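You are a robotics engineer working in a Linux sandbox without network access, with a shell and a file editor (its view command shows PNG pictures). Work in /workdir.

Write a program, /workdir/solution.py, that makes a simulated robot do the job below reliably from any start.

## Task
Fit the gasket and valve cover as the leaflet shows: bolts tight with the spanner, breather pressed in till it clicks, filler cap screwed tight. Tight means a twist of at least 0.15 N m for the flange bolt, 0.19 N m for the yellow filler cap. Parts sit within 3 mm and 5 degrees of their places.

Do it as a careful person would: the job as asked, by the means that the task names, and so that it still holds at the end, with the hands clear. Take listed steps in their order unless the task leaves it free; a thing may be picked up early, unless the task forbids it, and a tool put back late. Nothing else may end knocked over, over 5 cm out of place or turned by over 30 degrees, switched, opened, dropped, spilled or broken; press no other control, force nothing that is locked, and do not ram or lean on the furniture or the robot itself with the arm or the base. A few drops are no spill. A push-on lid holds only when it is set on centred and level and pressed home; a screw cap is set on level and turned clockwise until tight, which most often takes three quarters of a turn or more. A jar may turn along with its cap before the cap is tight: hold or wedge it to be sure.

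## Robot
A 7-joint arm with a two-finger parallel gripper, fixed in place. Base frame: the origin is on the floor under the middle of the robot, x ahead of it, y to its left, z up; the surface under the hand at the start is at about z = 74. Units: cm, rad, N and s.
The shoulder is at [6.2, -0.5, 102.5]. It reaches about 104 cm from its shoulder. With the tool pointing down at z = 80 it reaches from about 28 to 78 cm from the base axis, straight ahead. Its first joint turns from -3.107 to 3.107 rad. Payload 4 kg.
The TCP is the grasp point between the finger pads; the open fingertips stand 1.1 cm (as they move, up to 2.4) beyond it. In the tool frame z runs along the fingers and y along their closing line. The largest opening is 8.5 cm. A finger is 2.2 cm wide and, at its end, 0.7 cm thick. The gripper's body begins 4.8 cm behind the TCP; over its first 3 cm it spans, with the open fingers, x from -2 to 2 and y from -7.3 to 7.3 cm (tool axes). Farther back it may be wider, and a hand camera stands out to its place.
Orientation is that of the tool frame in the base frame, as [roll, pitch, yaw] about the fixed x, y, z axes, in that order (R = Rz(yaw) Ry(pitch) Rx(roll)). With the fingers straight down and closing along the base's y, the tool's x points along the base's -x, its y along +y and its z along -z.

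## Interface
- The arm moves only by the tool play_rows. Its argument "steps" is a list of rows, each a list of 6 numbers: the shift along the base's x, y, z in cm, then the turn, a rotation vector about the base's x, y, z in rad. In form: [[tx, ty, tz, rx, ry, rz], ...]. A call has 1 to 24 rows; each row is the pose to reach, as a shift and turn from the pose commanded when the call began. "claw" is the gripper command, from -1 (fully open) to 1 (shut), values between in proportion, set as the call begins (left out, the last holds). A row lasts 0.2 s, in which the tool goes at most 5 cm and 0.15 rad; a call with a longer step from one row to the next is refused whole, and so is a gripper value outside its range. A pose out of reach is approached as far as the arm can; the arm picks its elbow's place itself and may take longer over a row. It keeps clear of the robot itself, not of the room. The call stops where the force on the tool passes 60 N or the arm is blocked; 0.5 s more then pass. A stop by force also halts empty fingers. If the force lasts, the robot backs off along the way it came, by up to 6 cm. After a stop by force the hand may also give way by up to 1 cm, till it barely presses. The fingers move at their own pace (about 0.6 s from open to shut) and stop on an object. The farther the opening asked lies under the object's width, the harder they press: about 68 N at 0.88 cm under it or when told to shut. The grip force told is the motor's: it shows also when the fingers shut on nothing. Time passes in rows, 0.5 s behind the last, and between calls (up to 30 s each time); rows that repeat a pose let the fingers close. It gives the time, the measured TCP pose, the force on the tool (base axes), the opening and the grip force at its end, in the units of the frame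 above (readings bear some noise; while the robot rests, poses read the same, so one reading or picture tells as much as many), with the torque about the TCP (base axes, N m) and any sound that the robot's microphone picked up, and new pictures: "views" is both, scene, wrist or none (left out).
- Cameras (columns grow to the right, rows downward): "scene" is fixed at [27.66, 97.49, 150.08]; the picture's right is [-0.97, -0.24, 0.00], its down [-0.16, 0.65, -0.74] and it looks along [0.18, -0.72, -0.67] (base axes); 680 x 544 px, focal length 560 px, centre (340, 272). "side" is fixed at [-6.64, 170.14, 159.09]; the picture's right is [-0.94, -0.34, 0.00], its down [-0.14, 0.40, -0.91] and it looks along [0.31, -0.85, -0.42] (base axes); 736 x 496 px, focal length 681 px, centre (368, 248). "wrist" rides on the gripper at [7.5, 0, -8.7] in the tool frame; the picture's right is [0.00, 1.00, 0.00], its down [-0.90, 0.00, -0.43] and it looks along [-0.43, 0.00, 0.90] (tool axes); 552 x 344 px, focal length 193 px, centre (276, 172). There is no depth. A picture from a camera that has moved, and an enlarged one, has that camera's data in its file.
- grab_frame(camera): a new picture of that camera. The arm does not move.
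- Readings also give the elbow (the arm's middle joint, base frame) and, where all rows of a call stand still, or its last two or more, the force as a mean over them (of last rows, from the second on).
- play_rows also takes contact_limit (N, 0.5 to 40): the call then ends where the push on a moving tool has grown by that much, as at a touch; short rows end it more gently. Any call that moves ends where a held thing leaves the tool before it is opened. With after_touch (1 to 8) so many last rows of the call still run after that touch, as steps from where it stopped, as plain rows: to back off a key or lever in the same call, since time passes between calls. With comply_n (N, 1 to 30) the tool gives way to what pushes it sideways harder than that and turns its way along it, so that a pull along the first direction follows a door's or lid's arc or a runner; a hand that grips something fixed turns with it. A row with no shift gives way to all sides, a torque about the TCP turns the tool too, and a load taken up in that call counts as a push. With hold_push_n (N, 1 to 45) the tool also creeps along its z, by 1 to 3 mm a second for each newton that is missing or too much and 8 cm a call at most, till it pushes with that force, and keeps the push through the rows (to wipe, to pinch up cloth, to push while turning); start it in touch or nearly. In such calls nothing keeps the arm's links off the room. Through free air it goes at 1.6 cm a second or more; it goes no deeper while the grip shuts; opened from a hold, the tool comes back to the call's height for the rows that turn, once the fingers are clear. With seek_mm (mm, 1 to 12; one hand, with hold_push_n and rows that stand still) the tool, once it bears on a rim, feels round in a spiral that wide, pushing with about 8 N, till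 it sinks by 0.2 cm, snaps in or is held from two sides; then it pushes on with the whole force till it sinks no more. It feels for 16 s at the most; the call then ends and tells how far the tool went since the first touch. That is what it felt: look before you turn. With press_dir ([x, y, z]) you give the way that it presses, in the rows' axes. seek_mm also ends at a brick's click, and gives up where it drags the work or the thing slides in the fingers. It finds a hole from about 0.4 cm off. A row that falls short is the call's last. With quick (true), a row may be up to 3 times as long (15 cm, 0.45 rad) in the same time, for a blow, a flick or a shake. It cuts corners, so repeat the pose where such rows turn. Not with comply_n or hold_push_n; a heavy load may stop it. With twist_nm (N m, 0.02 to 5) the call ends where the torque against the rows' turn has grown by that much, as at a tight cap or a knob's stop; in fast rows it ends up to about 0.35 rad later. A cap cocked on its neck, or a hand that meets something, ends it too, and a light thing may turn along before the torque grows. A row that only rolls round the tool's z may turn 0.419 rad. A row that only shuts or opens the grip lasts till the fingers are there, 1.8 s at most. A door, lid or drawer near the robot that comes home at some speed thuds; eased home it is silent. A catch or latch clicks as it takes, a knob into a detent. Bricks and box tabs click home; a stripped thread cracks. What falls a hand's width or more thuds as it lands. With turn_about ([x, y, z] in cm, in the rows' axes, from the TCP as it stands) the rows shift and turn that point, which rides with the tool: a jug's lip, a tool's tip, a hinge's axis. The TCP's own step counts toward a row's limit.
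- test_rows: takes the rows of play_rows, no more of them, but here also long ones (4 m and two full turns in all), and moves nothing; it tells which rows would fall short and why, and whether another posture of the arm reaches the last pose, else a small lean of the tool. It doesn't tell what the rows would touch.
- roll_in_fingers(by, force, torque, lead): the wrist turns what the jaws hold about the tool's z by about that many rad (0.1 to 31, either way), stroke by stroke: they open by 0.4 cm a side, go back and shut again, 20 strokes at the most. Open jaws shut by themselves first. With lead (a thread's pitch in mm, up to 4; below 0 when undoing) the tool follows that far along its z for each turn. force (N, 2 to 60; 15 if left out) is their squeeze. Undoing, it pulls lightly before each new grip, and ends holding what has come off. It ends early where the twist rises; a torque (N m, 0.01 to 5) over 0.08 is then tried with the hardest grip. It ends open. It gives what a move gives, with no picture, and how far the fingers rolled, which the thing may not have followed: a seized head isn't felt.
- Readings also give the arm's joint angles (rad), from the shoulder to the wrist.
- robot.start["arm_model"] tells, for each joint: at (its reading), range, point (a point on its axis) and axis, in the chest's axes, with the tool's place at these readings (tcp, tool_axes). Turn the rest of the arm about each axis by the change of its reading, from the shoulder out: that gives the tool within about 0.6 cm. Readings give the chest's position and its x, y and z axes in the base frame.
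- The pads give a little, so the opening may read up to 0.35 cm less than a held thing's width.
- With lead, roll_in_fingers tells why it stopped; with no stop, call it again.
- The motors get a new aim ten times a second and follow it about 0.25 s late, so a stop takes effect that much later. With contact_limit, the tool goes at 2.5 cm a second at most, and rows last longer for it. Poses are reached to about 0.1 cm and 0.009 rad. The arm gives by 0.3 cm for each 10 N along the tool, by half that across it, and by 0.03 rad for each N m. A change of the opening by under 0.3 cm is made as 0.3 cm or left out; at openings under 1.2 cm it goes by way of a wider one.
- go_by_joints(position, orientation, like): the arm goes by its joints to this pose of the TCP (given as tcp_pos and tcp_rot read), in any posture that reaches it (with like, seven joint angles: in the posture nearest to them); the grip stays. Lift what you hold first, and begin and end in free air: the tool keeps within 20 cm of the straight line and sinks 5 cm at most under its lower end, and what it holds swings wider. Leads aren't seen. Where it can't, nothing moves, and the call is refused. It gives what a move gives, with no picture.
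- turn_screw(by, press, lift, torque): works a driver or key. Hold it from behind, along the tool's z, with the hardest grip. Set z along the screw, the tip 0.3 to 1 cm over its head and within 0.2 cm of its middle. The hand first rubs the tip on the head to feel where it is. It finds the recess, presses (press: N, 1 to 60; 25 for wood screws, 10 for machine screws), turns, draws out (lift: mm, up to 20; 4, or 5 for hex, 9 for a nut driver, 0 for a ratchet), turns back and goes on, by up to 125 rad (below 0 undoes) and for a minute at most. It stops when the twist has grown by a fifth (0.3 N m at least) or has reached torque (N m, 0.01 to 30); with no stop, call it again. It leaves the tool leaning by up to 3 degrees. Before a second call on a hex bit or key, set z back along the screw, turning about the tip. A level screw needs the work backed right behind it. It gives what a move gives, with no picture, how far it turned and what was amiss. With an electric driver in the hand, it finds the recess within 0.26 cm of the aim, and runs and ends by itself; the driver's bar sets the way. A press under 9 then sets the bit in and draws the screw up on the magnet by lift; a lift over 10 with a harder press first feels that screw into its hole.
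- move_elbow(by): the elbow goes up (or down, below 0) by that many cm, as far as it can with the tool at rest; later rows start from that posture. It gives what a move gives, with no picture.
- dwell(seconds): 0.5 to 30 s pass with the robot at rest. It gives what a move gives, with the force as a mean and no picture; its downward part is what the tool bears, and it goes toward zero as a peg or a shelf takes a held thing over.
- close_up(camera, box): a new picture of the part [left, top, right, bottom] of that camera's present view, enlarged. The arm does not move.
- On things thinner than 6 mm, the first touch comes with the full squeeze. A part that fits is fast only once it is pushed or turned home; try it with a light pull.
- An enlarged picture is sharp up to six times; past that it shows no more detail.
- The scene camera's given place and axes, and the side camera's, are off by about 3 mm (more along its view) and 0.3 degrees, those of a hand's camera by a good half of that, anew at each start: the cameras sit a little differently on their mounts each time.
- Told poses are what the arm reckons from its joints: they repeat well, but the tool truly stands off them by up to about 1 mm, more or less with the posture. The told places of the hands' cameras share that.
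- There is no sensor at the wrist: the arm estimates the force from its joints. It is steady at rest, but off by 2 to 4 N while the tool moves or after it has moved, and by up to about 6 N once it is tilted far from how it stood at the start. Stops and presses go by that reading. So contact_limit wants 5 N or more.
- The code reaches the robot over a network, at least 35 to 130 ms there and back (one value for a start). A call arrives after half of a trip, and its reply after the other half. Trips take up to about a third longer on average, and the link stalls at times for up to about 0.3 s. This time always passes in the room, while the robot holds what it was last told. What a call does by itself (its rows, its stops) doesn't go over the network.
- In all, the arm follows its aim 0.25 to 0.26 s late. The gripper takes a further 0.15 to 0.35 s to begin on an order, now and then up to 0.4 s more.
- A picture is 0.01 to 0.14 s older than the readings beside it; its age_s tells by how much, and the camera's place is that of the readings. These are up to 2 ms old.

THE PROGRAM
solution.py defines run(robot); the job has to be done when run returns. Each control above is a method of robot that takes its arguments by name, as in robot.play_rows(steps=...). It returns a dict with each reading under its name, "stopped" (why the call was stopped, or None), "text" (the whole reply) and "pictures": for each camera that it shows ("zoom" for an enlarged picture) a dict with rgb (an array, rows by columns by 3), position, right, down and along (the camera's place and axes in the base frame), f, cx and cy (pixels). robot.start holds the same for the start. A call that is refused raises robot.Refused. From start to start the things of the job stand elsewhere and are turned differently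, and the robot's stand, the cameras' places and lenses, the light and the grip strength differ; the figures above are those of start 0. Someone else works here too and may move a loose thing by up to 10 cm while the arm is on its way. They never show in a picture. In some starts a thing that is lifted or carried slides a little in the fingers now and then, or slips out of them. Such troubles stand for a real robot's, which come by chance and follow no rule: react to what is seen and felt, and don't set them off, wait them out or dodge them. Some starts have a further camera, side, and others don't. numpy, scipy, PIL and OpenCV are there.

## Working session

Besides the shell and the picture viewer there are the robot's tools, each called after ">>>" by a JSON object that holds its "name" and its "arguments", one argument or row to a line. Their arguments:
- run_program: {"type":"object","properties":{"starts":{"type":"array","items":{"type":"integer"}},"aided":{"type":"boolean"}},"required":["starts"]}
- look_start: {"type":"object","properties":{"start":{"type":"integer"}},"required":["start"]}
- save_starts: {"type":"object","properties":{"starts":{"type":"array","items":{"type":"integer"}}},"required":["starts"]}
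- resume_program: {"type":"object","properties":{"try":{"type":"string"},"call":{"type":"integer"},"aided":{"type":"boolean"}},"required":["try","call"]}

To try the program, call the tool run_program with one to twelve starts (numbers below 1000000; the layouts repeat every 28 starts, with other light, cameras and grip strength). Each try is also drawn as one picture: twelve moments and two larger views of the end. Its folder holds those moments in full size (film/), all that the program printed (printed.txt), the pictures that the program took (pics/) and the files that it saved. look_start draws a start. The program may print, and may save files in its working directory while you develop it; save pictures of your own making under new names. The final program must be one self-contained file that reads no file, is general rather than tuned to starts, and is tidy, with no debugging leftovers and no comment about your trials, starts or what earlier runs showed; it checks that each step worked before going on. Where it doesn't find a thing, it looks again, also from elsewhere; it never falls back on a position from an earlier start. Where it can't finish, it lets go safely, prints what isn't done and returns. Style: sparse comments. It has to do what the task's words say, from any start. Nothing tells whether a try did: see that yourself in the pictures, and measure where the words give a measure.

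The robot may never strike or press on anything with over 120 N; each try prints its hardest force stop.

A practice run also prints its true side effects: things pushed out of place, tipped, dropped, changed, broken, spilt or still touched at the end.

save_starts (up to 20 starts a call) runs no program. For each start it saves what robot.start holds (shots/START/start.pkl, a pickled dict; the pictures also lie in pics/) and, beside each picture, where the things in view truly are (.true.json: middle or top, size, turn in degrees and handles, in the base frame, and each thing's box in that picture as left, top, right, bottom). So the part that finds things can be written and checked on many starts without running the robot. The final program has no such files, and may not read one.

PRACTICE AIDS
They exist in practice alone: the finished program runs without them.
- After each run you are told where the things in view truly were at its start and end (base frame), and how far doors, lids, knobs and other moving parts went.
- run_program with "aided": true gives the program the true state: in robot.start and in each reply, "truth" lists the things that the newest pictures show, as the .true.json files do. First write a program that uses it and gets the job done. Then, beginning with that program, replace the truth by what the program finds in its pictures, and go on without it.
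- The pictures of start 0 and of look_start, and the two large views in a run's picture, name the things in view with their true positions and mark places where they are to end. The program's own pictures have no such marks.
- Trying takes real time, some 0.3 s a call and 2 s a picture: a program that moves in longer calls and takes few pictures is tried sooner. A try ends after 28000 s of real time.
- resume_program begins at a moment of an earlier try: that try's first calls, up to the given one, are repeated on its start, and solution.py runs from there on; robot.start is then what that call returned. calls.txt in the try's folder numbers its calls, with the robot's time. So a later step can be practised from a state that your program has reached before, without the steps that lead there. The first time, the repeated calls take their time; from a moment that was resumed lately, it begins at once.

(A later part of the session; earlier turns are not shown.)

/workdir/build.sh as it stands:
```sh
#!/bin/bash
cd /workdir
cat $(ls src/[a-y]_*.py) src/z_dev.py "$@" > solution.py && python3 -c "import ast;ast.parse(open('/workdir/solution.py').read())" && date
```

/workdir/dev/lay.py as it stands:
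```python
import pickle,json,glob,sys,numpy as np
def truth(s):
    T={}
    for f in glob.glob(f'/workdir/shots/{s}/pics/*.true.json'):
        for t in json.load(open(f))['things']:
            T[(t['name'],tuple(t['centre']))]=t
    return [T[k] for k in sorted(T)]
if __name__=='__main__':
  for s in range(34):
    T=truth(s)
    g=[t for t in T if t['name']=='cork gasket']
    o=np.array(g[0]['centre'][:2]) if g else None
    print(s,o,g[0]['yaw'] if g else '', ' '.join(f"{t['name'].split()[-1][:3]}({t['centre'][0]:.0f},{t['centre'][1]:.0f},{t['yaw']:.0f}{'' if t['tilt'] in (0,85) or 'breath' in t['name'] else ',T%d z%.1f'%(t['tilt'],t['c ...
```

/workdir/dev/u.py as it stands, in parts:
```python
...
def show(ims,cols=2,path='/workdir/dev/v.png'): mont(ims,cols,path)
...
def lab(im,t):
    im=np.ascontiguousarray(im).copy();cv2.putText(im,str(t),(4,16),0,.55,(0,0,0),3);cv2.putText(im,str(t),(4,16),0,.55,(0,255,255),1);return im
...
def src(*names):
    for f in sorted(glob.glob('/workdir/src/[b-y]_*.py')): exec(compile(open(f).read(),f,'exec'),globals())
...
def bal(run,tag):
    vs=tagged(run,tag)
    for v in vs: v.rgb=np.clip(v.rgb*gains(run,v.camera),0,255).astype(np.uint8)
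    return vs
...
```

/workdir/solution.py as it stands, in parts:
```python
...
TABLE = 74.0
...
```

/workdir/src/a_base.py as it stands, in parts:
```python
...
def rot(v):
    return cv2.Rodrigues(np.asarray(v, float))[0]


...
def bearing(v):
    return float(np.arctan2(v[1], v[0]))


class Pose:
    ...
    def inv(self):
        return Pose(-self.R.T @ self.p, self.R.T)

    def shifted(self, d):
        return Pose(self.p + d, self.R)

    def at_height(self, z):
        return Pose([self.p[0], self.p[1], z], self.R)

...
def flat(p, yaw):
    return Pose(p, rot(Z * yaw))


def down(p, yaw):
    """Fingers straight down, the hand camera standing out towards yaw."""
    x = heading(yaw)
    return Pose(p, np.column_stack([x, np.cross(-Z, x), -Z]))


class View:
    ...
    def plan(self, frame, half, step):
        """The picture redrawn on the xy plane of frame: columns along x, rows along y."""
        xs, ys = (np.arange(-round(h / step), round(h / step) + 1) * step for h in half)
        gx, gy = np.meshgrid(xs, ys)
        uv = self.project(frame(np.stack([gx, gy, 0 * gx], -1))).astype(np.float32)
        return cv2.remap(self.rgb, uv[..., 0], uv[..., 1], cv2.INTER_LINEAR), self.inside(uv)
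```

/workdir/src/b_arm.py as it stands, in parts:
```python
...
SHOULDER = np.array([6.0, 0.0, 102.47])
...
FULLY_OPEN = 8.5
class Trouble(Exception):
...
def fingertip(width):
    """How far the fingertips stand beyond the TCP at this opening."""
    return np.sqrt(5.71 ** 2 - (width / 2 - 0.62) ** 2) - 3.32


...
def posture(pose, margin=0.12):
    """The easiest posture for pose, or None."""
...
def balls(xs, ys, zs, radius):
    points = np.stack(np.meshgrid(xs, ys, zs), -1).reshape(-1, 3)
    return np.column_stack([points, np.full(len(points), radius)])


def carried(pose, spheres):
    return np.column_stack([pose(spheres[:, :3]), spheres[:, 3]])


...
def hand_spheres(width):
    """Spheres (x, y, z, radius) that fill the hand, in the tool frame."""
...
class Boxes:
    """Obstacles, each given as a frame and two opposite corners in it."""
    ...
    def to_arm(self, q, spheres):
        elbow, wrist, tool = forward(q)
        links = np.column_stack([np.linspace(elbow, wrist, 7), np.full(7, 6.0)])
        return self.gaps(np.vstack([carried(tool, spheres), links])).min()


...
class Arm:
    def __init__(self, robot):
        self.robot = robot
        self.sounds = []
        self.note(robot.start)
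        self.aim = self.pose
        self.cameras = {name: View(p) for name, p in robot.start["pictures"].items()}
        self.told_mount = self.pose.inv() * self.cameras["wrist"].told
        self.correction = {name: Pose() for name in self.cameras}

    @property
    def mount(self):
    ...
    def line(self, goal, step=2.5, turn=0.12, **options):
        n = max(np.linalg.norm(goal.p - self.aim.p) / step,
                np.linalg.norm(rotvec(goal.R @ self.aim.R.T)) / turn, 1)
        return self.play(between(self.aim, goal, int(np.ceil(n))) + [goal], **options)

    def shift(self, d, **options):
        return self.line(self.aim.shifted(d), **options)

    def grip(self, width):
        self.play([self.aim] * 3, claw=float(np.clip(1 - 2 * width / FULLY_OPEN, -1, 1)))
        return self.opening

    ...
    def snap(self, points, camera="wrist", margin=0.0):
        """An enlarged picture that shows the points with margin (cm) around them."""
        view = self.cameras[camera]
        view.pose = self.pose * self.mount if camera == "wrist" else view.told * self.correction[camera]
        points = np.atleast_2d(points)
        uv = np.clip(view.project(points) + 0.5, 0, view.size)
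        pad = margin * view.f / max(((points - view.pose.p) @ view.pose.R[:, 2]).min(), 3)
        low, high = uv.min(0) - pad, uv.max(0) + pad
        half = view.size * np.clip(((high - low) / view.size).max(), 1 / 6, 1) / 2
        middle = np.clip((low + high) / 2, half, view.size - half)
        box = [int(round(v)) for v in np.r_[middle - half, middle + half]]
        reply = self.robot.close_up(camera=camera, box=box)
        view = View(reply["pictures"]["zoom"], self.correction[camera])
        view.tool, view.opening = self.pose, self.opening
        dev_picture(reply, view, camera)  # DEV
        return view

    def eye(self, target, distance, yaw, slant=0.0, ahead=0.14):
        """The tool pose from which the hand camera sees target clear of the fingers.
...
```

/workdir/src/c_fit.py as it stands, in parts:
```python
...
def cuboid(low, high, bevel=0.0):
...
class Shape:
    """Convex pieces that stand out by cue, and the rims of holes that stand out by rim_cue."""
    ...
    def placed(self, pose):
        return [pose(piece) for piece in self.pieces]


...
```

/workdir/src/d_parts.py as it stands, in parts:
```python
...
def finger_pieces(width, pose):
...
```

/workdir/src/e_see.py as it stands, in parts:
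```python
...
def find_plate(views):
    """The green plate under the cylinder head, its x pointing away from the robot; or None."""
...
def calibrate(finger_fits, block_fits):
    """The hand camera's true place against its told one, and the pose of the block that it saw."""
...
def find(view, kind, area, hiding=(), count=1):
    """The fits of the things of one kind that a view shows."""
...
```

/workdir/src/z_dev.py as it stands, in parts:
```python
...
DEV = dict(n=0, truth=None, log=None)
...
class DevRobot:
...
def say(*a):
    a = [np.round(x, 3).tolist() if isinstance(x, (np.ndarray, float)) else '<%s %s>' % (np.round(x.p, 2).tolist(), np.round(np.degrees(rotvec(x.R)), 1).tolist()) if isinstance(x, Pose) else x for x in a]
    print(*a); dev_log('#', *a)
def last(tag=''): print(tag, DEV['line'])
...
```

```bash
cd /workdir && cat src/z_dev.py exp/e3.py dev/u.py dev/det.py; ls . dev exp runs | head -120
```

```text
# DEV-ONLY SECTION
import pickle, inspect, time
DEV = dict(n=0, truth=None, log=None)
STD = ('clock','tcp_pos','tcp_rot','ft_force','torque','opening','finger_force','joint angles','elbow','chest position','chest axes',"joints allow a turn about the tool's z of")
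def dev_log(*a):
    if DEV['log'] is None: DEV['log'] = open('log.txt', 'w')
    print(*a, file=DEV['log'], flush=True)
def dev_picture(reply, view, camera):
    DEV['n'] += 1
    who = [f.function for f in inspect.stack(0)[2:6]]
    view.number = DEV['n']
    pic = dict(reply['pictures']['zoom']); pic['rgb'] = cv2.imencode('.png', view.rgb)[1]
    pickle.dump(dict(pic=pic, p=view.tool.p, R=view.tool.R, cp=view.pose.p, cR=view.pose.R, truth=reply.get('truth'), opening=view.opening, who=who, camera=camera), open('v%03d.pkl' % DEV['n'], 'wb'))
    dev_log('PIC', DEV['n'], camera, who)
class DevRobot:
    def __init__(self, robot):
        self.r = robot; self.Refused = robot.Refused; self.n = 0
        s = dict(robot.start)
        if 'arm_model' not in s or s.get('clock', 1) > 0:
            s = dict(robot.dwell(seconds=0.5)); s['pictures'] = {}
            for k in ('wrist', 'scene', 'side'):
                s['pictures'][k] = robot.grab_frame(camera=k)['pictures'][k]
            self.n = 4
        self.start = s
    def __getattr__(self, name):
        def f(**kw):
            self.n += 1
            r = getattr(self.r, name)(**kw)
            if r.get('truth'): DEV['truth'] = r['truth']
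            if 'tcp_pos' in r:
                k = {a: b for a, b in kw.items() if a not in ('steps', 'like', 'position', 'orientation')}
                extra = [l for l in r['text'].split('\n') if l.split(':')[0] not in STD]
                who = [x.function for x in inspect.stack(0)[1:7] if x.function not in ('play', 'line', 'call', 'shift', 'run', '<module>')][:2]
                DEV['line'] = ' '.join(map(str, (self.n, r['clock'], name[:4], k, r['tcp_pos'], r['tcp_rot'], 'F', r['ft_force'], 'T', r['torque'], 'o', r['opening'], r['finger_force'], r['stopped'] or '', extra or '')))
                dev_log(DEV['line'], '/'.join(who), 'q', r['joint angles'])
            return r
        return f
def say(*a):
    a = [np.round(x, 3).tolist() if isinstance(x, (np.ndarray, float)) else '<%s %s>' % (np.round(x.p, 2).tolist(), np.round(np.degrees(rotvec(x.R)), 1).tolist()) if isinstance(x, Pose) else x for x in a]
    print(*a); dev_log('#', *a)
def last(tag=''): print(tag, DEV['line'])
def tru(name): return [t for t in DEV['truth'] or [] if name in t['name']]

def dev_fit(fit, views):
    import os
    DEV['f'] = DEV.get('f', 0) + 1
    rec = [(getattr(e.view, 'number', 0), e.view.project(fit.pose(e.points)).astype(np.float32), e.found.astype(np.float32), e.weight.astype(np.float32)) for e in fit.edges]
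    pickle.dump((rec, fit.quality, fit.pose.p, fit.pose.R), open('fits.pkl', 'ab'))

def run(robot):
    robot = DevRobot(robot)
    a = Arm(robot)
    H = find_plate([a.cameras['scene'], a.cameras['wrist']]).at_height(81.8)
    B = H.at_height(74)
    obs = Boxes([(B, (-27, -64, -5), (60, 64, 3)), (B, (-9, -14, 0), (9, 14, 11)), (B, (-15, 14, 0), (20, 60, 6)), (B, (16, -28, 0), (40, 28, 9)), (B, (20, -28, 0), (40, 28, 18)), (B, (24, -28, 0), (40, 28, 27))])
    def look(p, dist, pts, margin, yaw=None, slants=(0, .15, .3, .45, .6, -.2, -.4), tag=''):
        p = np.array(p, float)
        y = bearing(p - SHOULDER) if yaw is None else yaw
        for s in slants:
            g = a.eye(p, dist, y, s)
            q = posture(g, 0.2)
            if q is not None:
                a.go(g, obs, q)
                v = a.snap(pts, margin=margin)
                dev_log('TAG', tag, v.number)
                return v
        say('cannot look', tag)
    box = lambda F, x, y: F([[i * x, j * y, 0] for i in (-1, 1) for j in (-1, 1)])
    look(H.p, 26, box(H, 7.6, 13), 2, H.yaw, tag='head')
    dev_log('TAG', 'fingers', a.snap(a.pose([[1.1, -5, 1.1], [1.1, 5, 1.1], [1.1, -5, -2.5], [1.1, 5, -2.5]]), margin=.3).number)
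    dev_log('TAG', 'scene', a.snap(B([[-27, -45, 0], [-27, 55, 0], [30, -30, 27], [30, 25, 27], [15, 55, 0]]), 'scene').number)
    T = list(DEV['truth'])
    K = B * Pose([-17.5, 0, 3])
    for y, d, s in ((0, 20, 0), (1.4, 26, 0), (-1.4, 26, 0), (0, 20, .6)):
        look(K.p, d, box(K, 1.5, 7), 1.5, H.yaw + y, (s, s + .15), tag='block')
    for x, y in ((-12, -26), (-15, 8), (-14, 42), (6, 32)):
        F = B * Pose([x, y, 0])
        look(F.p, 42, box(F, 15, 24), 0, H.yaw, tag='survey')
        T += [t for t in DEV['truth'] if t not in T]
    for t in sorted(T, key=lambda t: -H.inv()(t['centre'])[1]):
        p = np.array(t['centre']); n = t['name'].split()[-1]
        if n == 'leaflet': continue
        if n in ('cover', 'gasket', 'spanner'):
            F = flat(p, np.radians(t['yaw']))
            b = bearing(p - SHOULDER)
            look(p, 22 if n == 'spanner' else 28, box(F, t['size'][0] / 2, t['size'][1] / 2), 1.5, b + wrap(F.yaw + np.pi / 2 - b, np.pi), tag=n)
        else:
            look(p, 22, p, 4.5, tag=n)
    a.go(down(B([-15, 5, 14]), 0.5), obs)
    dev_log('TAG', 'hand', a.snap(a.pose([0, 0, -14]), 'side', 18).number)
import sys,pickle,glob,json,os
sys.path.insert(0,'/workdir/dev')
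exec(open('/workdir/src/a_base.py').read())
from mont import mont
np.set_printoptions(precision=3,suppress=True,linewidth=170)
def rundir(n):
    return sorted(glob.glob('/workdir/runs/%03d_*'%n))[0] if isinstance(n,int) else '/workdir/runs/'+n
def load(run,name):
    f=glob.glob(rundir(run)+f'/**/{name}.pkl',recursive=True)[0]
    d=pickle.load(open(f,'rb'));v=View(d['pic']);v.tool=Pose(d['p'],d['R']);v.truth=d.get('truth');v.d=d;return v
def grid(v,frame,half,step,tick=1):
    im,_=v.plan(frame,half,step);im=im.copy()
    h,w=im.shape[:2]
    o=im.copy()
    for k in np.arange(-int(half[0]/tick),int(half[0]/tick)+1)*tick:
        x=int(round(w//2+k/step));cv2.line(o,(x,0),(x,h),(0,255,255),1);cv2.putText(im,'%g'%k,(x+2,12),0,.4,(0,255,255),1)
    for k in np.arange(-int(half[1]/tick),int(half[1]/tick)+1)*tick:
        y=int(round(h//2+k/step));cv2.line(o,(0,y),(w,y),(0,255,255),1);cv2.putText(im,'%g'%k,(2,y-2),0,.4,(0,255,255),1)
    return cv2.addWeighted(im,.8,o,.2,0)
def show(ims,cols=2,path='/workdir/dev/v.png'): mont(ims,cols,path)
def tri(obs):
    A=np.zeros((3,3));b=np.zeros(3)
    for v,uv in obs:
        d=v.ray(np.array(uv,float));M=np.eye(3)-np.outer(d,d);A+=M;b+=M@v.pose.p
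    P=np.linalg.solve(A,b)
    return P,[np.round(v.project(P)-uv,1) for v,uv in obs]
from lay import truth
def start(s): return pickle.load(open(f'/workdir/shots/{s}/start.pkl','rb'))
def true_head(s):
    g=[t for t in truth(s%28) if t['name']=='cork gasket'][0]
    yaw=np.radians(round((g['yaw']+90)/45)*45)
    c=np.array(g['centre']);
    if s%28==15: c=np.array([66,-10.5,0])
    return flat(flat([c[0],c[1],82.0],yaw)([1,30.5,0]),yaw)
TOP=lambda p,a=0: Pose(p,rot(Z*a)@np.array([[0,1,0],[1,0,0],[0,0,-1.]]))
def pic(run,n):
    d=pickle.load(open(rundir(run)+'/v%03d.pkl'%n,'rb'));d['pic']['rgb']=cv2.imdecode(d['pic']['rgb'],1)
    v=View(d['pic']);v.pose=Pose(d['cp'],d['cR']);v.tool=Pose(d['p'],d['R']);v.truth=d.get('truth');v.opening=d['opening'];v.who=d['who'];v.number=n;v.camera=d['camera'];return v
def tagged(run,tag):
    return [pic(run,int(l.split()[2])) for l in open(rundir(run)+'/log.txt') if l.startswith('TAG') and l.split()[1] in tag.split()]
def allpics(run):
    return [pic(run,int(os.path.basename(f)[1:4])) for f in sorted(glob.glob(rundir(run)+'/v[0-9]*.pkl'))]
def lab(im,t):
    im=np.ascontiguousarray(im).copy();cv2.putText(im,str(t),(4,16),0,.55,(0,0,0),3);cv2.putText(im,str(t),(4,16),0,.55,(0,255,255),1);return im
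def runs(n): return [os.path.basename(x) for x in sorted(glob.glob('/workdir/runs/%03d_*'%n),key=lambda x:int(x.split('start')[1].split('_')[0]))]
def snum(r): return int(r.split('start')[1].split('_')[0])
def src(*names):
    for f in sorted(glob.glob('/workdir/src/[b-y]_*.py')): exec(compile(open(f).read(),f,'exec'),globals())
def dev_fit(*a): pass
def dev_log(*a): pass
def say(*a): print(*[np.round(x,3) if isinstance(x,(np.ndarray,float)) else x for x in a])
def draw(fits,v=None,k=2):
    if not isinstance(fits,list): fits=[fits]
    v=v or fits[0].edges[0].view
    im=cv2.resize(v.rgb,None,fx=k,fy=k,interpolation=cv2.INTER_CUBIC)
    for f in fits:
      for e in f.edges:
        if e.view is not v: continue
        for p,q,w in zip(v.project(f.pose(e.points)),e.found,e.weight):
            good=w>.25 and np.linalg.norm(p-q)<1.5
            cv2.circle(im,tuple(np.round(((p+.5)*k-.5)*16).astype(int).tolist()),16,(0,255,0) if good else (255,0,0),-1,cv2.LINE_AA,4)
    return im
_g={}
def gains(run,cam='wrist'):
    if (run,cam) not in _g:
        H=true_head(snum(run)).at_height(74)
        v=tagged(run,'survey' if cam=='wrist' else 'scene')[-1 if cam!='wrist' else 2];im,ok=v.plan(H*Pose([-10,0,0]),(14,60),.5);m=np.median(im[ok],0)
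        _g[run,cam]=np.array([.43,.333,.237])/(m/m.sum())
    return _g[run,cam]
def bal(run,tag):
    vs=tagged(run,tag)
    for v in vs: v.rgb=np.clip(v.rgb*gains(run,v.camera),0,255).astype(np.uint8)
    return vs
def x6(P): return np.r_[P.p*10,rotvec(P.R)*1000].round(1)
exec(open('/workdir/dev/u.py').read());src()
import time
ims=[]
for r in runs(6):
    H=true_head(snum(r));t=time.time()
    v=bal(r,'fingers')[0]
    F=Fit([v],Shape(finger_pieces(v.opening,Pose())[0:2]+finger_pieces(v.opening,Pose())[4:6],finger_cue),v.tool,[.3]*3+[.005]*3,.4)
    bf=[Fit([b],BLOCK,H*Pose([-17.5,0,-5.7]),[1,1,.3,0,0,.05],.6) for b in bal(r,'block')]
    c,K=calibrate([F],bf)
    print(r,'fing',round(F.quality,2),'corr',x6(c),'block',x6(H.inv()*K))
    h=bal(r,'head')[0];h.pose=h.told*c
    f=Fit([h],HEAD,H,[1,1,.3,0,0,.05],1);print('   head',x6(H.inv()*f.pose),round(f.quality,2))
    hide=[H(cuboid((-7.6,-13,-7),(7.6,13,1)))]
    for tag in ('cover','gasket','cap','spanner','valve','bolt'):
        kind='breather' if tag=='valve' else tag
        for v in bal(r,tag):
            v.pose=v.told*c
            ctr=v.on_level(v.size/2,75)
            t=time.time();fs=find(v,kind,(Pose(ctr),(20,20) if tag in('cover','gasket','spanner') else (4,4)),hide);t=time.time()-t
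            sh=LOOSE[kind][0];m=(sh.points.min(0)+sh.points.max(0))/2
            for f in fs:
                p=f.pose(m);e=min([p-x['centre'] for x in v.truth if tag in x['name']]+[np.ones(3)*9],key=np.linalg.norm)
                print('   ',tag,'%.2f %.2f'%(f.score,f.quality),np.round(e*10,1),'%.1f'%np.degrees(f.pose.yaw),'%.1fs'%t,end=';')
                if r==sys.argv[1]: ims.append(draw(f,k=1.2))
            if not fs: print('   ',tag,'NONE',end=';')
    print()
show(ims,3)
.:
build.sh
dev
exp
pics
runs
shots
solution.py
src
start0

dev:
cal.py
coarse.py
col.py
det.py
lay.py
m0.png
m1.png
m2.png
m3.png
m4.png
mont.py
summ.py
u.py
v.png
v2.png

exp:
e1.py
e2.py
e3.py
lib0.py

runs:
003_start1
004_start1
005_start1
006_start1
006_start16
006_start18
006_start21
006_start6
006_start9
```

>>> {"name": "look_start", "arguments": {
  "start": 16
}}

```text
clock: 0.0
tcp_pos: [43.51, -11.42, 108.75]
tcp_rot: [-3.14, 0.002, -3.141]
ft_force: [0.0, 0.0, 0.0]
torque: [0.0, 0.0, 0.0]
opening: 8.51
finger_force: 0.1
joint angles: [0.227, 0.208, 0.663, 1.529, -0.127, 1.447, -2.7]
elbow: [15.01, 1.4, 143.61]
chest position: [-0.0, -0.0, 102.48]
chest axes: [[1.0, 0.0, 0.0], [0.0, 1.0, 0.0], [0.0, 0.0, 1.0]]
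pictures: runs/007_start16/pics/000_scene.png, runs/007_start16/pics/000_wrist.png, runs/007_start16/pics/000_side.png
```

```bash
cd /workdir && cat dev/lay.py dev/mont.py; ls runs/006_start16; cat runs/006_start16/log.txt | head -20; git add -A src exp dev/*.py build.sh >/dev/null; git commit -qm groundwork; python3 dev/lay.py | head -80
```

```text
import pickle,json,glob,sys,numpy as np
def truth(s):
    T={}
    for f in glob.glob(f'/workdir/shots/{s}/pics/*.true.json'):
        for t in json.load(open(f))['things']:
            T[(t['name'],tuple(t['centre']))]=t
    return [T[k] for k in sorted(T)]
if __name__=='__main__':
  for s in range(34):
    T=truth(s)
    g=[t for t in T if t['name']=='cork gasket']
    o=np.array(g[0]['centre'][:2]) if g else None
    print(s,o,g[0]['yaw'] if g else '', ' '.join(f"{t['name'].split()[-1][:3]}({t['centre'][0]:.0f},{t['centre'][1]:.0f},{t['yaw']:.0f}{'' if t['tilt'] in (0,85) or 'breath' in t['name'] else ',T%d z%.1f'%(t['tilt'],t['centre'][2])})" for t in T if 'gask' not in t['name'] and 'span' not in t['name']))
import pickle,sys,numpy as np,cv2
def mont(ims,cols,path):
    h=max(i.shape[0] for i in ims);w=max(i.shape[1] for i in ims)
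    rows=(len(ims)+cols-1)//cols
    M=np.zeros((rows*h,cols*w,3),np.uint8)
    for k,i in enumerate(ims):
        M[k//cols*h:k//cols*h+i.shape[0],k%cols*w:k%cols*w+i.shape[1]]=i
    cv2.imwrite(path,M[:,:,::-1])
if __name__=='__main__':
  for g in range(5):
    ims=[]
    for s in range(g*6,g*6+6):
        d=pickle.load(open(f'shots/{s}/start.pkl','rb'))
        i=np.ascontiguousarray(d['pictures']['scene']['rgb']).copy()
        cv2.putText(i,str(s),(10,30),0,1,(255,255,0),2)
        ims.append(i)
    mont(ims,3,f'dev/m{g}.png')
calls.txt
film
film.png
log.txt
pics
printed.txt
solution.py
v001.pkl
v002.pkl
v003.pkl
v004.pkl
v005.pkl
v006.pkl
v007.pkl
v008.pkl
v009.pkl
v010.pkl
v011.pkl
v012.pkl
v013.pkl
v014.pkl
v015.pkl
v016.pkl
v017.pkl
v018.pkl
v019.pkl
1 8.4 go_b {} [50.77, 5.0, 98.07] [3.138, -0.143, -0.004] F [0.4, -0.4, -0.3] T [0.0, -0.09, 0.01] o 8.51 0.1   swing/go q [0.127, 0.302, 0.007, 1.73, 0.023, 0.969, -0.134]
PIC 1 wrist ['look', 'run', '<module>', '_run_code']
TAG head 1
PIC 2 wrist ['run', '<module>', '_run_code', '_run_module_as_main']
TAG fingers 2
PIC 3 scene ['run', '<module>', '_run_code', '_run_module_as_main']
TAG scene 3
# cannot look block
5 14.7 go_b {} [38.48, -1.11, 93.22] [3.142, -0.14, 1.398] F [1.6, -0.1, -1.2] T [0.01, 0.17, -0.05] o 8.51 0.1   swing/go q [-0.229, 0.192, -0.066, 2.066, -0.162, 0.888, 1.663]
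PIC 4 wrist ['look', 'run', '<module>', '_run_code']
TAG block 4
7 26.0 go_b {} [38.43, 11.08, 93.15] [3.142, -0.139, -1.396] F [2.2, 0.3, -0.2] T [-0.12, 0.23, -0.05] o 8.51 0.0   swing/go q [0.469, 0.251, 0.03, 1.986, 0.155, 0.948, -1.932]
PIC 5 wrist ['look', 'run', '<module>', '_run_code']
TAG block 5
# cannot look block
9 34.3 go_b {} [38.78, -21.02, 106.16] [-3.136, -0.136, -0.003] F [1.8, 1.3, -2.2] T [-0.27, 0.16, 0.0] o 8.51 0.2   swing/go q [-0.606, 0.119, 0.042, 1.693, -0.096, 1.225, 0.672]
PIC 6 wrist ['look', 'run', '<module>', '_run_code']
TAG survey 6
11 38.5 go_b {} [35.81, 12.99, 106.21] [3.14, -0.141, -0.002] F [3.2, -0.9, -0.3] T [0.06, 0.54, -0.06] o 8.51 0.2   swing/go q [0.391, -0.044, -0.075, 1.861, 0.066, 1.201, -0.487]
PIC 7 wrist ['look', 'run', '<module>', '_run_code']
0 [ 61.  -15.5] -90.0 val(44,3,-87) bol(37,22,-129) bol(38,39,159) bol(52,37,111) bol(54,52,-82) cov(69,47,-96) cap(52,62,63)
1 [ 61.  -10.5] -90.0 val(46,36,-65) bol(40,5,-102) bol(40,59,-169) bol(48,22,-128) bol(52,30,-179,T97 z74.9) cov(58,63,112) cap(56,42,-95)
2 [ 66.  -25.5] -90.0 val(44,23,-76) bol(44,-7,-90) bol(48,31,86) bol(53,18,-165) bol(55,0,-138) cov(71,35,72) cap(50,50,68)
3 [66.  -5.5] -90.0 val(54,47,-180) bol(51,12,-114) bol(53,38,167) bol(54,59,-152) bol(56,26,-175) cov(69,53,71) cap(44,40,-80)
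4 [ 61.  -20.5] -90.0 val(40,36,101) bol(39,17,-157) bol(48,6,-161) bol(50,22,134) bol(52,7,-22) cov(65,35,175) cap(43,25,51)
5 [ 66.  -10.5] -90.0 val(47,36,-130) bol(42,20,-175,T90 z74.3) bol(44,9,43) bol(44,38,157) bol(46,30,178) cov(68,52,-104) cap(47,57,-176)
6 [51.  -0.5] -90.0 val(31,63,104) bol(29,18,-96) bol(45,48,93) bol(50,15,-68) bol(58,45,62,T96 z74.9) cov(53,66,89) cap(40,32,64)
7 [ 66.  -15.5] -90.0 val(50,52,-73) bol(44,4,-161) bol(44,40,162) bol(53,1,130) bol(56,18,49) cov(68,37,-179) cap(65,51,41)
8 [ 61.  -20.5] -90.0 val(47,17,90) bol(45,-4,-117) bol(49,7,111) bol(52,-1,143) bol(59,-6,132) cov(67,46,-103) cap(48,24,-4)
9 [ 71.  -15.5] -90.0 val(51,56,102) bol(47,39,-91,T82 z74.4) bol(54,45,-100) bol(54,40,43,T90 z74.7) bol(60,26,-144) cov(74,41,8) cap(50,26,-125)
10 [ 66.  -15.5] -90.0 val(55,25,123) bol(54,18,93) bol(54,32,78) bol(54,5,-172) bol(69,32,151) cov(70,50,105) cap(52,49,26)
11 [ 56.  -15.5] -90.0 val(38,26,114) bol(33,30,-86) bol(36,37,160) bol(44,29,118) bol(47,16,-163,T97 z74.9) cov(58,49,75) cap(39,48,-91)
12 [ 61.  -15.5] -90.0 val(40,26,58) bol(49,-16,-107) bol(51,5,-19) bol(51,13,-162) bol(52,33,-174) cov(63,52,-99) cap(43,55,-13)
13 [ 56.  -15.5] -90.0 val(34,16,1) bol(41,34,-53,T90 z74.7) bol(43,4,177) bol(46,48,-176) bol(48,32,76) cov(59,44,89) cap(37,42,74)
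14 [ 28.6 -57.6] -135.0 val(44,-26,-144) bol(37,-19,-154) bol(38,-36,142,T98 z74.9) bol(54,-12,-1,T79 z74.7) bol(64,-23,61) cov(74,-18,-45) cap(65,5,-63)
15 [ 65.9 -10.2] -91.0 val(51,37,-109) bol(43,48,91,T84 z74.5) bol(49,5,-155) bol(49,33,-152) bol(53,11,-22) cov(69,44,179) cap(55,20,13)
16 [ 56.  -25.5] -90.0 val(53,24,-135) bol(37,20,66) bol(44,18,121) bol(45,25,-122) bol(47,-9,-175) cov(60,42,-88) cap(38,34,-163)
17 [61.  -5.5] -90.0 val(50,25,-102) bol(42,40,-142) bol(49,3,154) bol(51,14,117) bol(76,38,113) cov(59,57,-76) cap(41,54,1)
18 [  7.4 -78.8] -135.0 val(44,-49,114) bol(-1,-71,74) bol(5,-53,116) bol(14,-40,-131) bol(24,-43,147) cov(63,-33,-131) cap(40,-34,85)
19 [ 71.  -25.5] -90.0 val(55,41,-21) bol(56,-8,147) bol(57,30,-45,T90 z74.7) bol(62,1,-171,T98 z74.9) bol(72,24,-54) cov(79,44,52) cap(50,18,169)
20 [56.  -5.5] -90.0 val(37,63,-149) bol(35,10,-83) bol(44,19,129) bol(44,7,142) bol(46,13,172) cov(57,58,62) cap(38,54,-161)
21 [57.6 28.7] -45.0 val(19,60,113) bol(8,59,144) bol(17,52,131) bol(33,71,154) bol(38,32,-55) cov(10,79,-37) cap(1,64,91)
22 [ 71.  -25.5] -90.0 val(49,0,-152) bol(55,16,110,T98 z74.9) bol(60,21,179) bol(60,13,178) bol(60,1,138) cov(72,35,84) cap(56,38,-7)
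23 [ 66.  -20.5] -90.0 val(54,26,94) bol(44,5,-174) bol(51,40,-168) bol(51,-4,-127) bol(55,-10,-153) cov(71,41,117) cap(50,48,-175)
24 [ 66.  -15.5] -90.0 val(50,29,-3) bol(42,17,-157) bol(46,36,-175) bol(48,54,-24) bol(54,1,166) cov(69,48,-75) cap(52,60,170)
25 [ 61.  -15.5] -90.0 val(41,43,-21) bol(41,2,-158) bol(46,28,-143) bol(48,13,178) bol(50,8,100) cov(67,44,79) cap(49,44,70)
26 [ 61.  -15.5] -90.0 val(38,26,-103) bol(45,25,145,T90 z74.7) bol(49,32,-29) bol(50,16,144) bol(60,36,62) cov(62,52,82) cap(44,53,-77)
27 [ 56.  -20.5] -90.0 val(41,24,-90) bol(42,-4,-20) bol(45,-5,-118) bol(45,13,-169) bol(52,-6,-85) lea(83,6,-86) cov(61,42,-94) cap(47,36,-13)
28 [ 61.  -15.5] -90.0 val(44,3,-87) bol(37,22,-129) bol(38,39,159) bol(52,37,111) bol(54,52,-82) cov(69,47,-96) cap(52,62,63)
29 [ 61.  -10.5] -90.0 val(46,36,-65) bol(40,5,-102) bol(40,59,-169) bol(48,22,-128) bol(52,30,-179,T97 z74.9) cov(58,63,112) cap(56,42,-95)
30 [ 66.  -25.5] -90.0 val(44,23,-76) bol(44,-7,-90) bol(48,31,86) bol(53,18,-165) bol(55,0,-138) cov(71,35,72) cap(50,50,68)
31 [66.  -5.5] -90.0 val(54,47,-180) bol(51,12,-114) bol(53,38,167) bol(54,59,-152) bol(56,26,-175) cov(69,53,71) cap(44,40,-80)
32 [ 61.  -20.5] -90.0 val(40,36,101) bol(39,17,-157) bol(48,6,-161) bol(50,22,134) bol(52,7,-21) cov(65,35,175) cap(43,25,51)
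33 [ 66.  -10.5] -90.0 val(47,36,-130) bol(42,20,-175,T90 z74.3) bol(44,9,43) bol(44,38,157) bol(46,30,178) cov(68,52,-104) cap(47,57,-176)bash: git: command not found
bash: git: command not found
```

View /workdir/runs/007_start16/pics/000_scene.png

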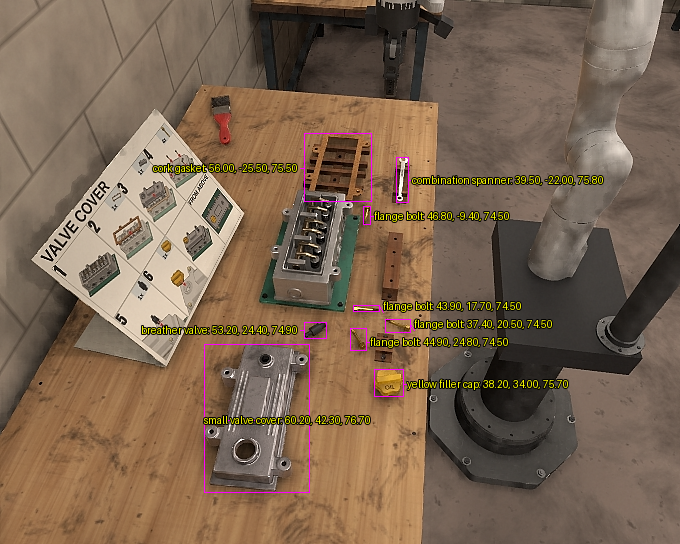

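```bash
cd /workdir && cat > /tmp/a.py <<'E'
exec(open('/workdir/dev/u.py').read());src()
r='006_start16'
ims=[lab(v.rgb,t) for t in ('head','scene','cover','gasket','cap','spanner','valve','bolt','hand') for v in bal(r,t)[:1]]
show(ims,3)
E
python3 /tmp/a.py
```

```text
(no output)
```

View /workdir/dev/v.png

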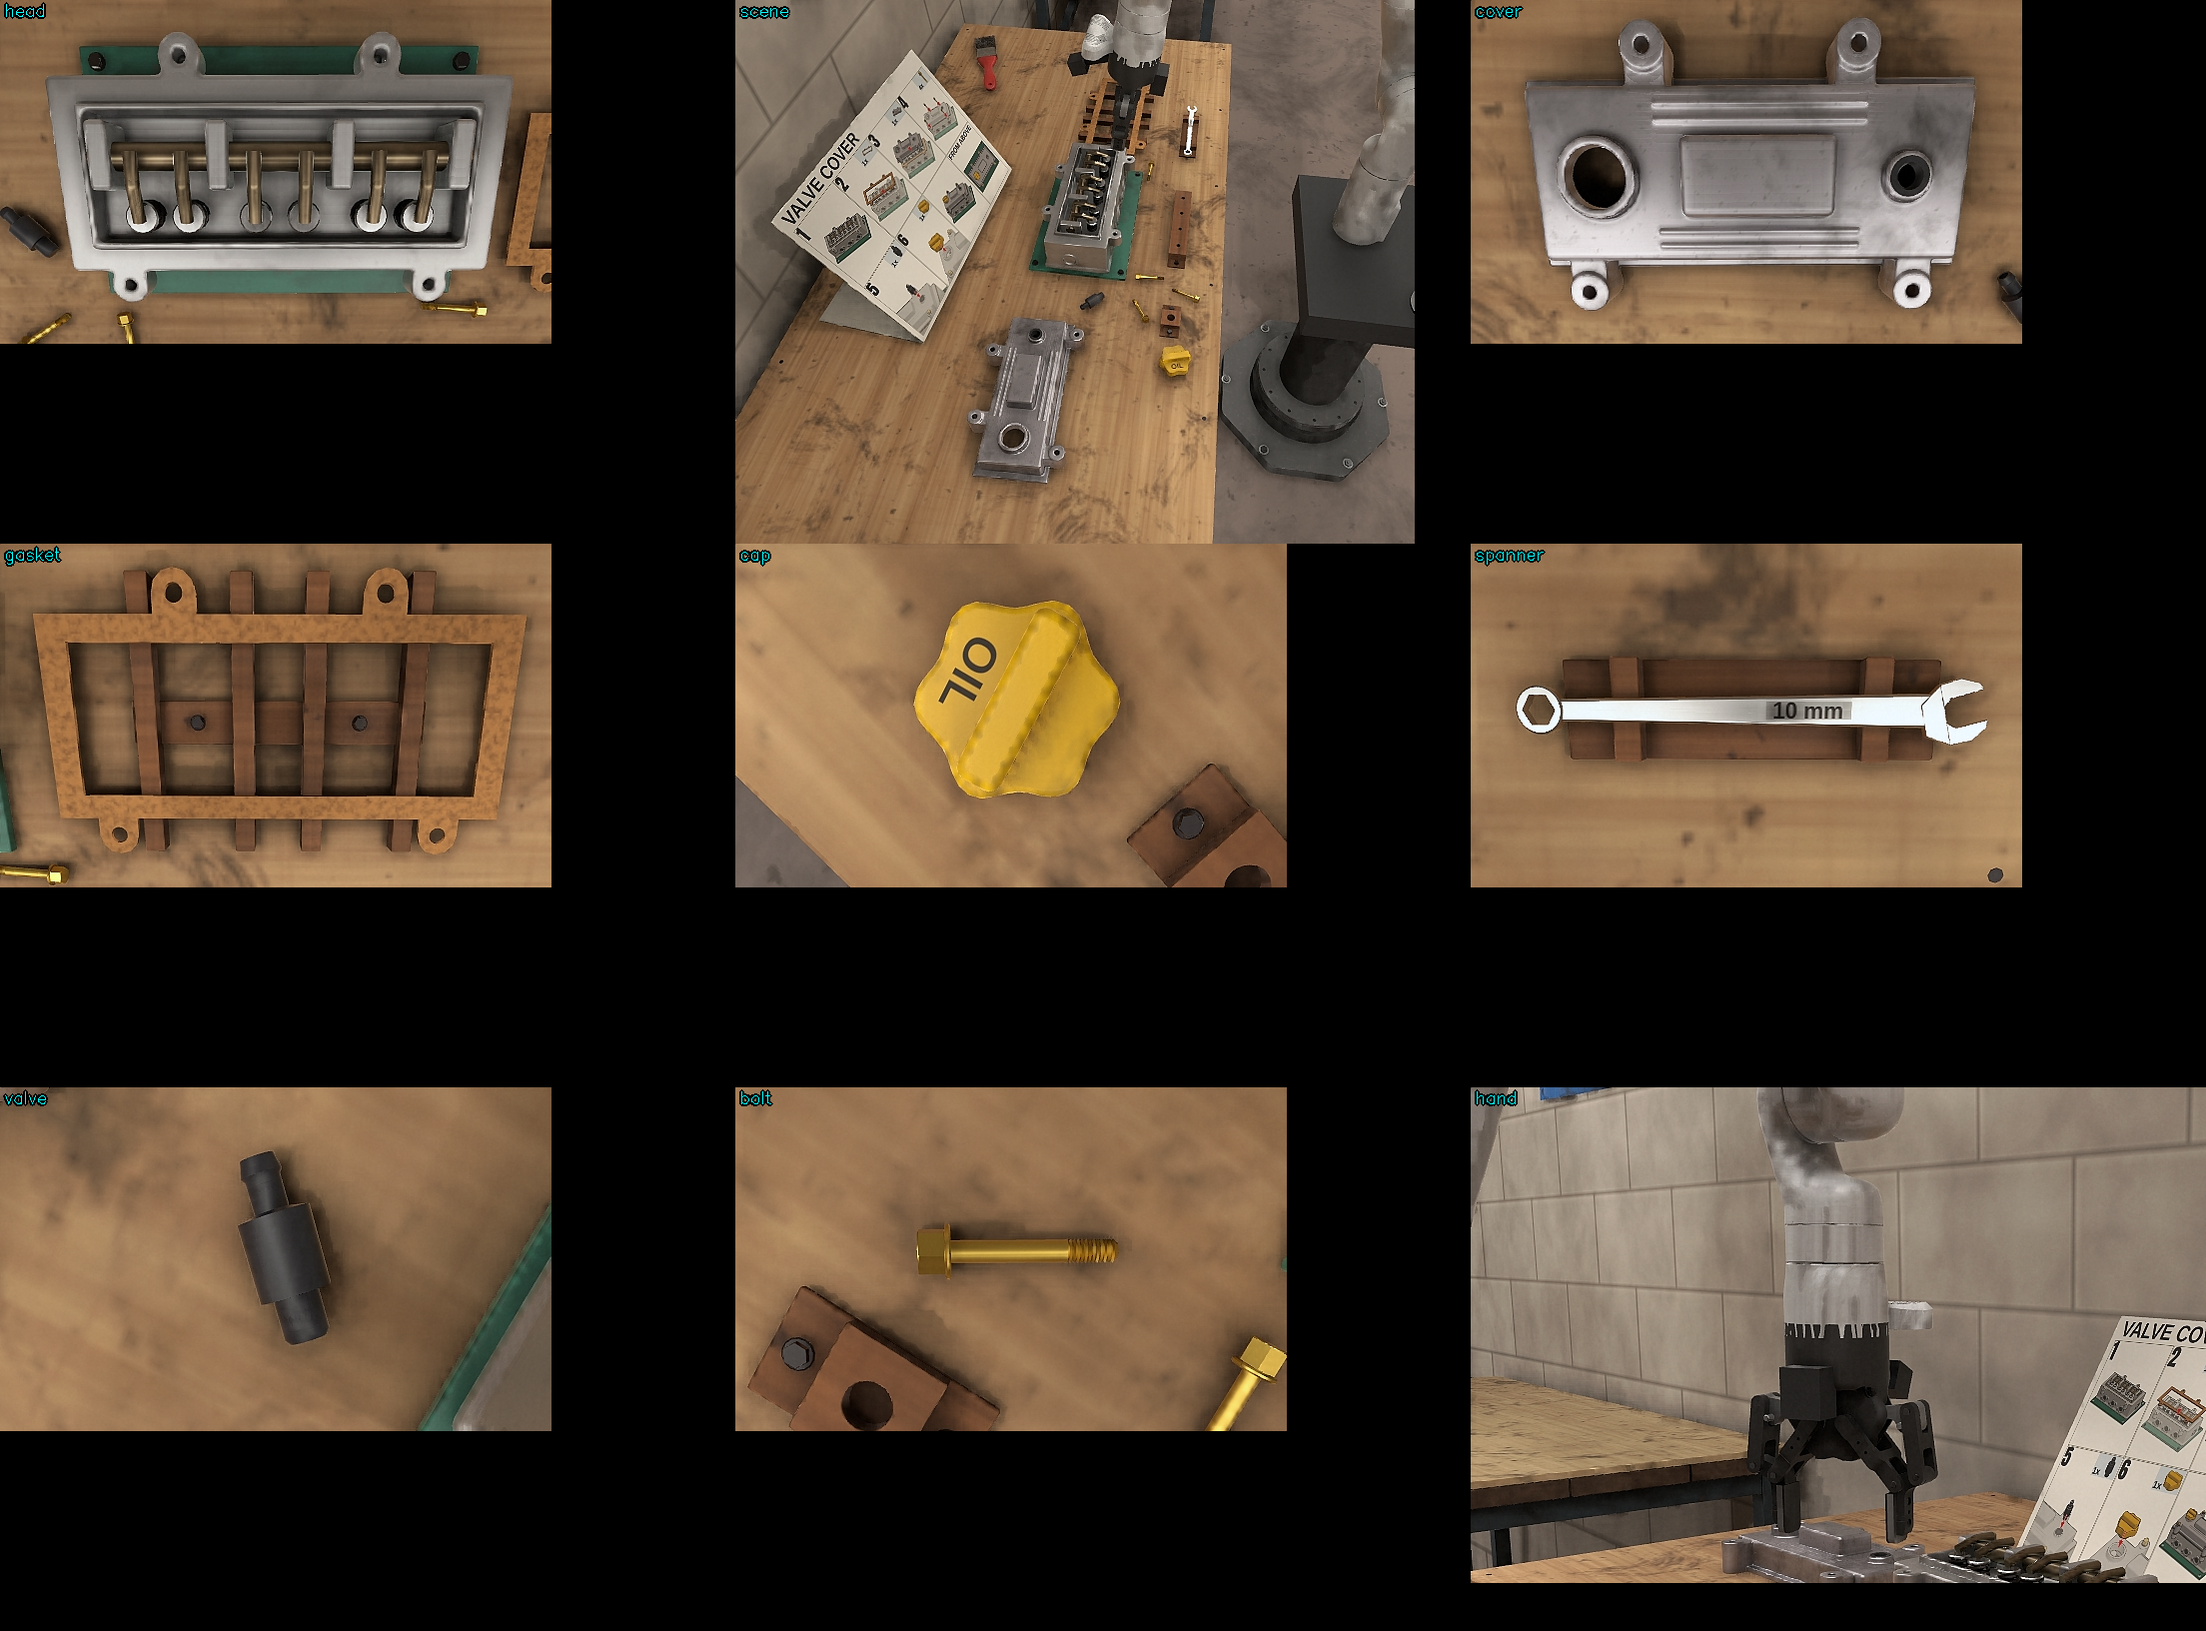

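```bash
cd /workdir && python3 - <<'E'
import re
p='src/b_arm.py';s=open(p).read()
s=s.replace("""        self.correction = {name: Pose() for name in self.cameras}
""","""        self.correction = {name: Pose() for name in self.cameras}
        self.gain = {name: np.ones(3) for name in self.cameras}
""")
s=s.replace("""        view.tool, view.opening = self.pose, self.opening
        dev_picture""","""        view.rgb = np.clip(view.rgb * self.gain[camera], 0, 255).astype(np.uint8)
        view.tool, view.opening = self.pose, self.opening
        dev_picture""")
s=s.replace("        self.sounds = []\n","")
open(p,'w').write(s)
E
cat > src/f_bench.py <<'E'


# ---------------------------------------------------------------- keeping track of the bench

def corners(frame, x, y):
    return frame([[i * x, j * y, 0] for i in (-1, 1) for j in (-1, 1)])


class Bench:
    """What is where, and the looking that finds it out."""

    def __init__(self, arm):
        self.arm = arm
        self.head = self.cover = None
        self.loose = {kind: [] for kind in LOOSE}

    @property
    def top(self):
        return self.head.at_height(TABLE)

    def obstacles(self, skip=None):
        top, head = self.top, self.head
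        items = [(top, (-27, -64, -5), (60, 64, 0)), (top, (-9, -14, 0), (9, 14, 0.8)),
                 (head, (-5.4, -12.9, -8), (5.4, 12.9, 0)), (head, (-4, -11.3, 0), (4, 11.3, 2.4)),
                 (top, (-19, -8, 0), (-16, 8, 2.2)), (top, (-19, -10, 0), (-16, 10, 0.9)),
                 (top, (-19, 19.5, 0), (-16, 22.5, 2.2)), (top, (-19, 17.7, 0), (-16, 24.3, 0.9)),
                 (top, (-19, -33, 0), (-16, -21, 1.7)), (top, (-8.7, -38.5, 0), (6.7, -22.5, 1.4))]
        items += [(top, (14 + 0.46 * z, -28, 0), (42, 30, z + 4.5)) for z in np.arange(0, 26, 4.5)]
        items += [(head, (x - 1.15, y - 1.15, -2), (x + 1.15, y + 1.15, 3.9 if self.cover else 0)) for x, y in BOLT_HOLES]
        if self.cover:
            items += [(self.cover, piece.min(0), piece.max(0)) for piece in COVER.pieces[:4]]
        for kind, poses in self.loose.items():
            points = LOOSE[kind][0].points
            items += [(pose, points.min(0), points.max(0)) for pose in poses if pose is not skip]
        return Boxes(items)

    def go(self, goal, q=None, load=None):
        self.arm.go(goal, self.obstacles(), q, load)

    def look(self, target, distance, yaw=None, slant=0.0):
        """Brings the hand camera to see target, from as near to the wished side as the arm can."""
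        yaw = bearing(target - SHOULDER) if yaw is None else yaw
        obstacles = self.obstacles()
        options = [(turn, lean, more) for turn in (0, 0.4, -0.4, 0.9, -0.9, 1.5, -1.5, np.pi)
                   for lean in (0, 0.15, -0.15, 0.3, -0.3, 0.45, 0.6, 0.8) for more in (0, 4, 9)]
        for turn, lean, more in sorted(options, key=lambda o: abs(o[0]) + 2 * abs(o[1]) + 0.08 * o[2]):
            pose = self.arm.eye(target, distance + more, yaw + turn, slant + lean)
            q = posture(pose, 0.2)
            if q is not None and obstacles.to_arm(q, hand_spheres(FULLY_OPEN)) > 2:
                return self.arm.go(pose, obstacles, q)
        raise Trouble("a place cannot be looked at")

    def balance(self, view, camera):
        rgb, seen = view.plan(self.top * Pose([-8, 0, 0]), (17, 60), 0.5)
        colour = np.median(rgb[seen], 0)
        self.arm.gain[camera] = self.arm.gain[camera] * BENCH_COLOUR * colour.sum() / colour

    def find_head(self):
        arm = self.arm
        plate = find_plate([arm.cameras["scene"], arm.cameras["wrist"]])
        if plate is None:
            raise Trouble("the cylinder head was not found")
        self.head = plate.at_height(TABLE + HEAD_HEIGHT)
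        self.balance(arm.cameras["scene"], "scene")
        self.look(self.top([-12, 0, 0]), 42, self.head.yaw)
        self.balance(arm.snap(self.head.p, margin=99), "wrist")
        self.head = Fit([arm.snap(corners(self.head, 7.6, 13), margin=3)], HEAD, self.head, (2, 2, 0, 0, 0, 0.1), 2.0).pose
        pads = Shape([finger_pieces(arm.opening, Pose())[k] for k in (0, 1, 4, 5)], finger_cue)
        fingers = Fit([arm.snap(arm.pose(pads.points), margin=0.3)], pads, arm.pose, [0.3] * 3 + [0.005] * 3, 0.4)
        block, fits = self.top * Pose([-17.5, 0, 2.2]), []
        for turn in (1.4, 0, -1.4):
            self.look(block.p, 24, self.head.yaw + turn)
            fits.append(Fit([arm.snap(block(BLOCK.points), margin=2)], BLOCK, block, (1, 1, 0.3, 0, 0, 0.05), 0.7))
        say('cal', fingers.quality, *[f.quality for f in fits])  # DEV
        arm.correction["wrist"], self.block = calibrate([fingers], fits)
        say('corr', arm.correction["wrist"], 'block', self.head.inv() * self.block)  # DEV
        self.look(self.head.p, 24, self.head.yaw)
        fit = Fit(self.tiles(self.head), HEAD, self.head, (1, 1, 0.1, 0, 0, 0.05), 0.8)
        self.head = fit.pose
        say('head', self.head, fit.quality)  # DEV

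    def tiles(self, frame, height=0.0):
        """Enlarged pictures of the two ends of the head, the gasket or the cover."""
        return [self.arm.snap(frame(cuboid((-7.6, 3 * s, 0), (7.6, 13 * s, height))), margin=1) for s in (-1, 1)]

    def hiding(self):
        return HEAD.placed(self.head) + (COVER.placed(self.cover) if self.cover else [])

    def survey(self):
        seen = {kind: [] for kind in LOOSE}
        for x, y in ((-12, -26), (-15, 8), (-14, 42), (6, 32)):
            area = self.top * Pose([x, y, 0])
            self.look(area.p, 42, self.head.yaw)
            view = self.arm.snap(corners(area, 15, 24))
            for kind in LOOSE:
                seen[kind] += find(view, kind, (area, (20, 28)), self.hiding(), 4 if kind == "bolt" else 1)
        for kind, fits in seen.items():
            say(kind, *[(np.round(f.pose.p[:2]).tolist(), round(f.score, 2), round(float(f.quality), 2)) for f in fits])  # DEV
            poses = []
            for fit in sorted(fits, key=lambda f: -f.quality * f.score):
                if all(np.linalg.norm(fit.pose([1.7, 0, 0]) - p([1.7, 0, 0])) > 1.0 for p in poses):
                    poses.append(fit.pose)
            self.loose[kind] = poses[:4 if kind == "bolt" else 1]
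E
cat > exp/e4.py <<'E'

def run(robot):
    robot = DevRobot(robot)
    arm = Arm(robot); b = Bench(arm)
    b.find_head()
    b.survey()
    g = b.loose['gasket'][0]
    b.look(g.p, 26, g.yaw)
    f = Fit(b.tiles(g), GASKET, g, (1, 1, .3, .01, .01, .1), .5); g = f.pose
    say('gasket', g, f.quality, tru('gasket'))
    rel = down([-4.72, 4.3, fingertip(1.35) - 0.1], -np.pi / 2)
    grasp = g * rel
    arm.grip(3.0)
    b.go(grasp.shifted(4 * Z))
    f = Fit(b.tiles(g), GASKET, g, (1, 1, .3, .01, .01, .1), .5); say('gasket again', f.pose, f.quality)
    grasp = flat(f.pose.p, f.pose.yaw).at_height(75.4) * rel
    say(arm.line(grasp, contact_limit=10)); last()
    arm.grip(1.0); last()
    b.loose['gasket'] = []
    arm.shift(5 * Z)
    held = rel.inv()
    f = Fit(b.tiles(arm.pose * held), GASKET, arm.pose * held, (.2, .5, .3, .05, .05, .02), .5); say('held', held.inv() * arm.pose.inv() * f.pose, f.quality, tru('gasket'))
    held = arm.pose.inv() * f.pose
    load = carried(held, balls([-6, 0, 6], [-12, -6, 0, 6, 12], [0], 1))
    b.go((b.head * held.inv()).shifted(4 * Z), load=load)
    vs = b.tiles(arm.pose * held)
    f = Fit(vs, GASKET, arm.pose * held, (.2, .5, .3, .05, .05, .02), .5); say('held', held.inv() * arm.pose.inv() * f.pose, f.quality, f.pose, tru('gasket'))
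    held = arm.pose.inv() * f.pose
    h = Fit(vs, HEAD, b.head, (.3, .3, .1, 0, 0, .01), .4, GASKET.placed(f.pose)); say('head', h.pose, h.quality)
    goal = (b.head * Pose([0, 0, 0.6], rot(Y * .05))) * held.inv()
    say(arm.line(goal.shifted(Z), contact_limit=8)); last()
    b.tiles(b.head); arm.snap(corners(b.head, 7, 13), 'scene', 1)
    say(arm.line(goal.shifted(-.5 * Z), step=.1, contact_limit=6)); last()
    b.tiles(b.head); arm.snap(corners(b.head, 7, 13), 'scene', 1); say(tru('gasket'))
    arm.grip(2.0)
    arm.shift(5 * Z)
    b.look(b.head.p, 24, b.head.yaw)
    f = Fit(b.tiles(b.head), GASKET, b.head, (.5, .5, .3, .05, .05, .02), .5); say('laid', b.head.inv() * f.pose, f.quality, tru('gasket'))
    arm.snap(corners(b.head, 7, 13), 'scene', 1)
E
cat >> src/z_dev.py <<'E'
def tru(name): return [(t['centre'], t['yaw'], t['tilt']) for t in DEV['truth'] or [] if name in t['name']]
E
./build.sh exp/e4.py
```

```text
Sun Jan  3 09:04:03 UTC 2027
```

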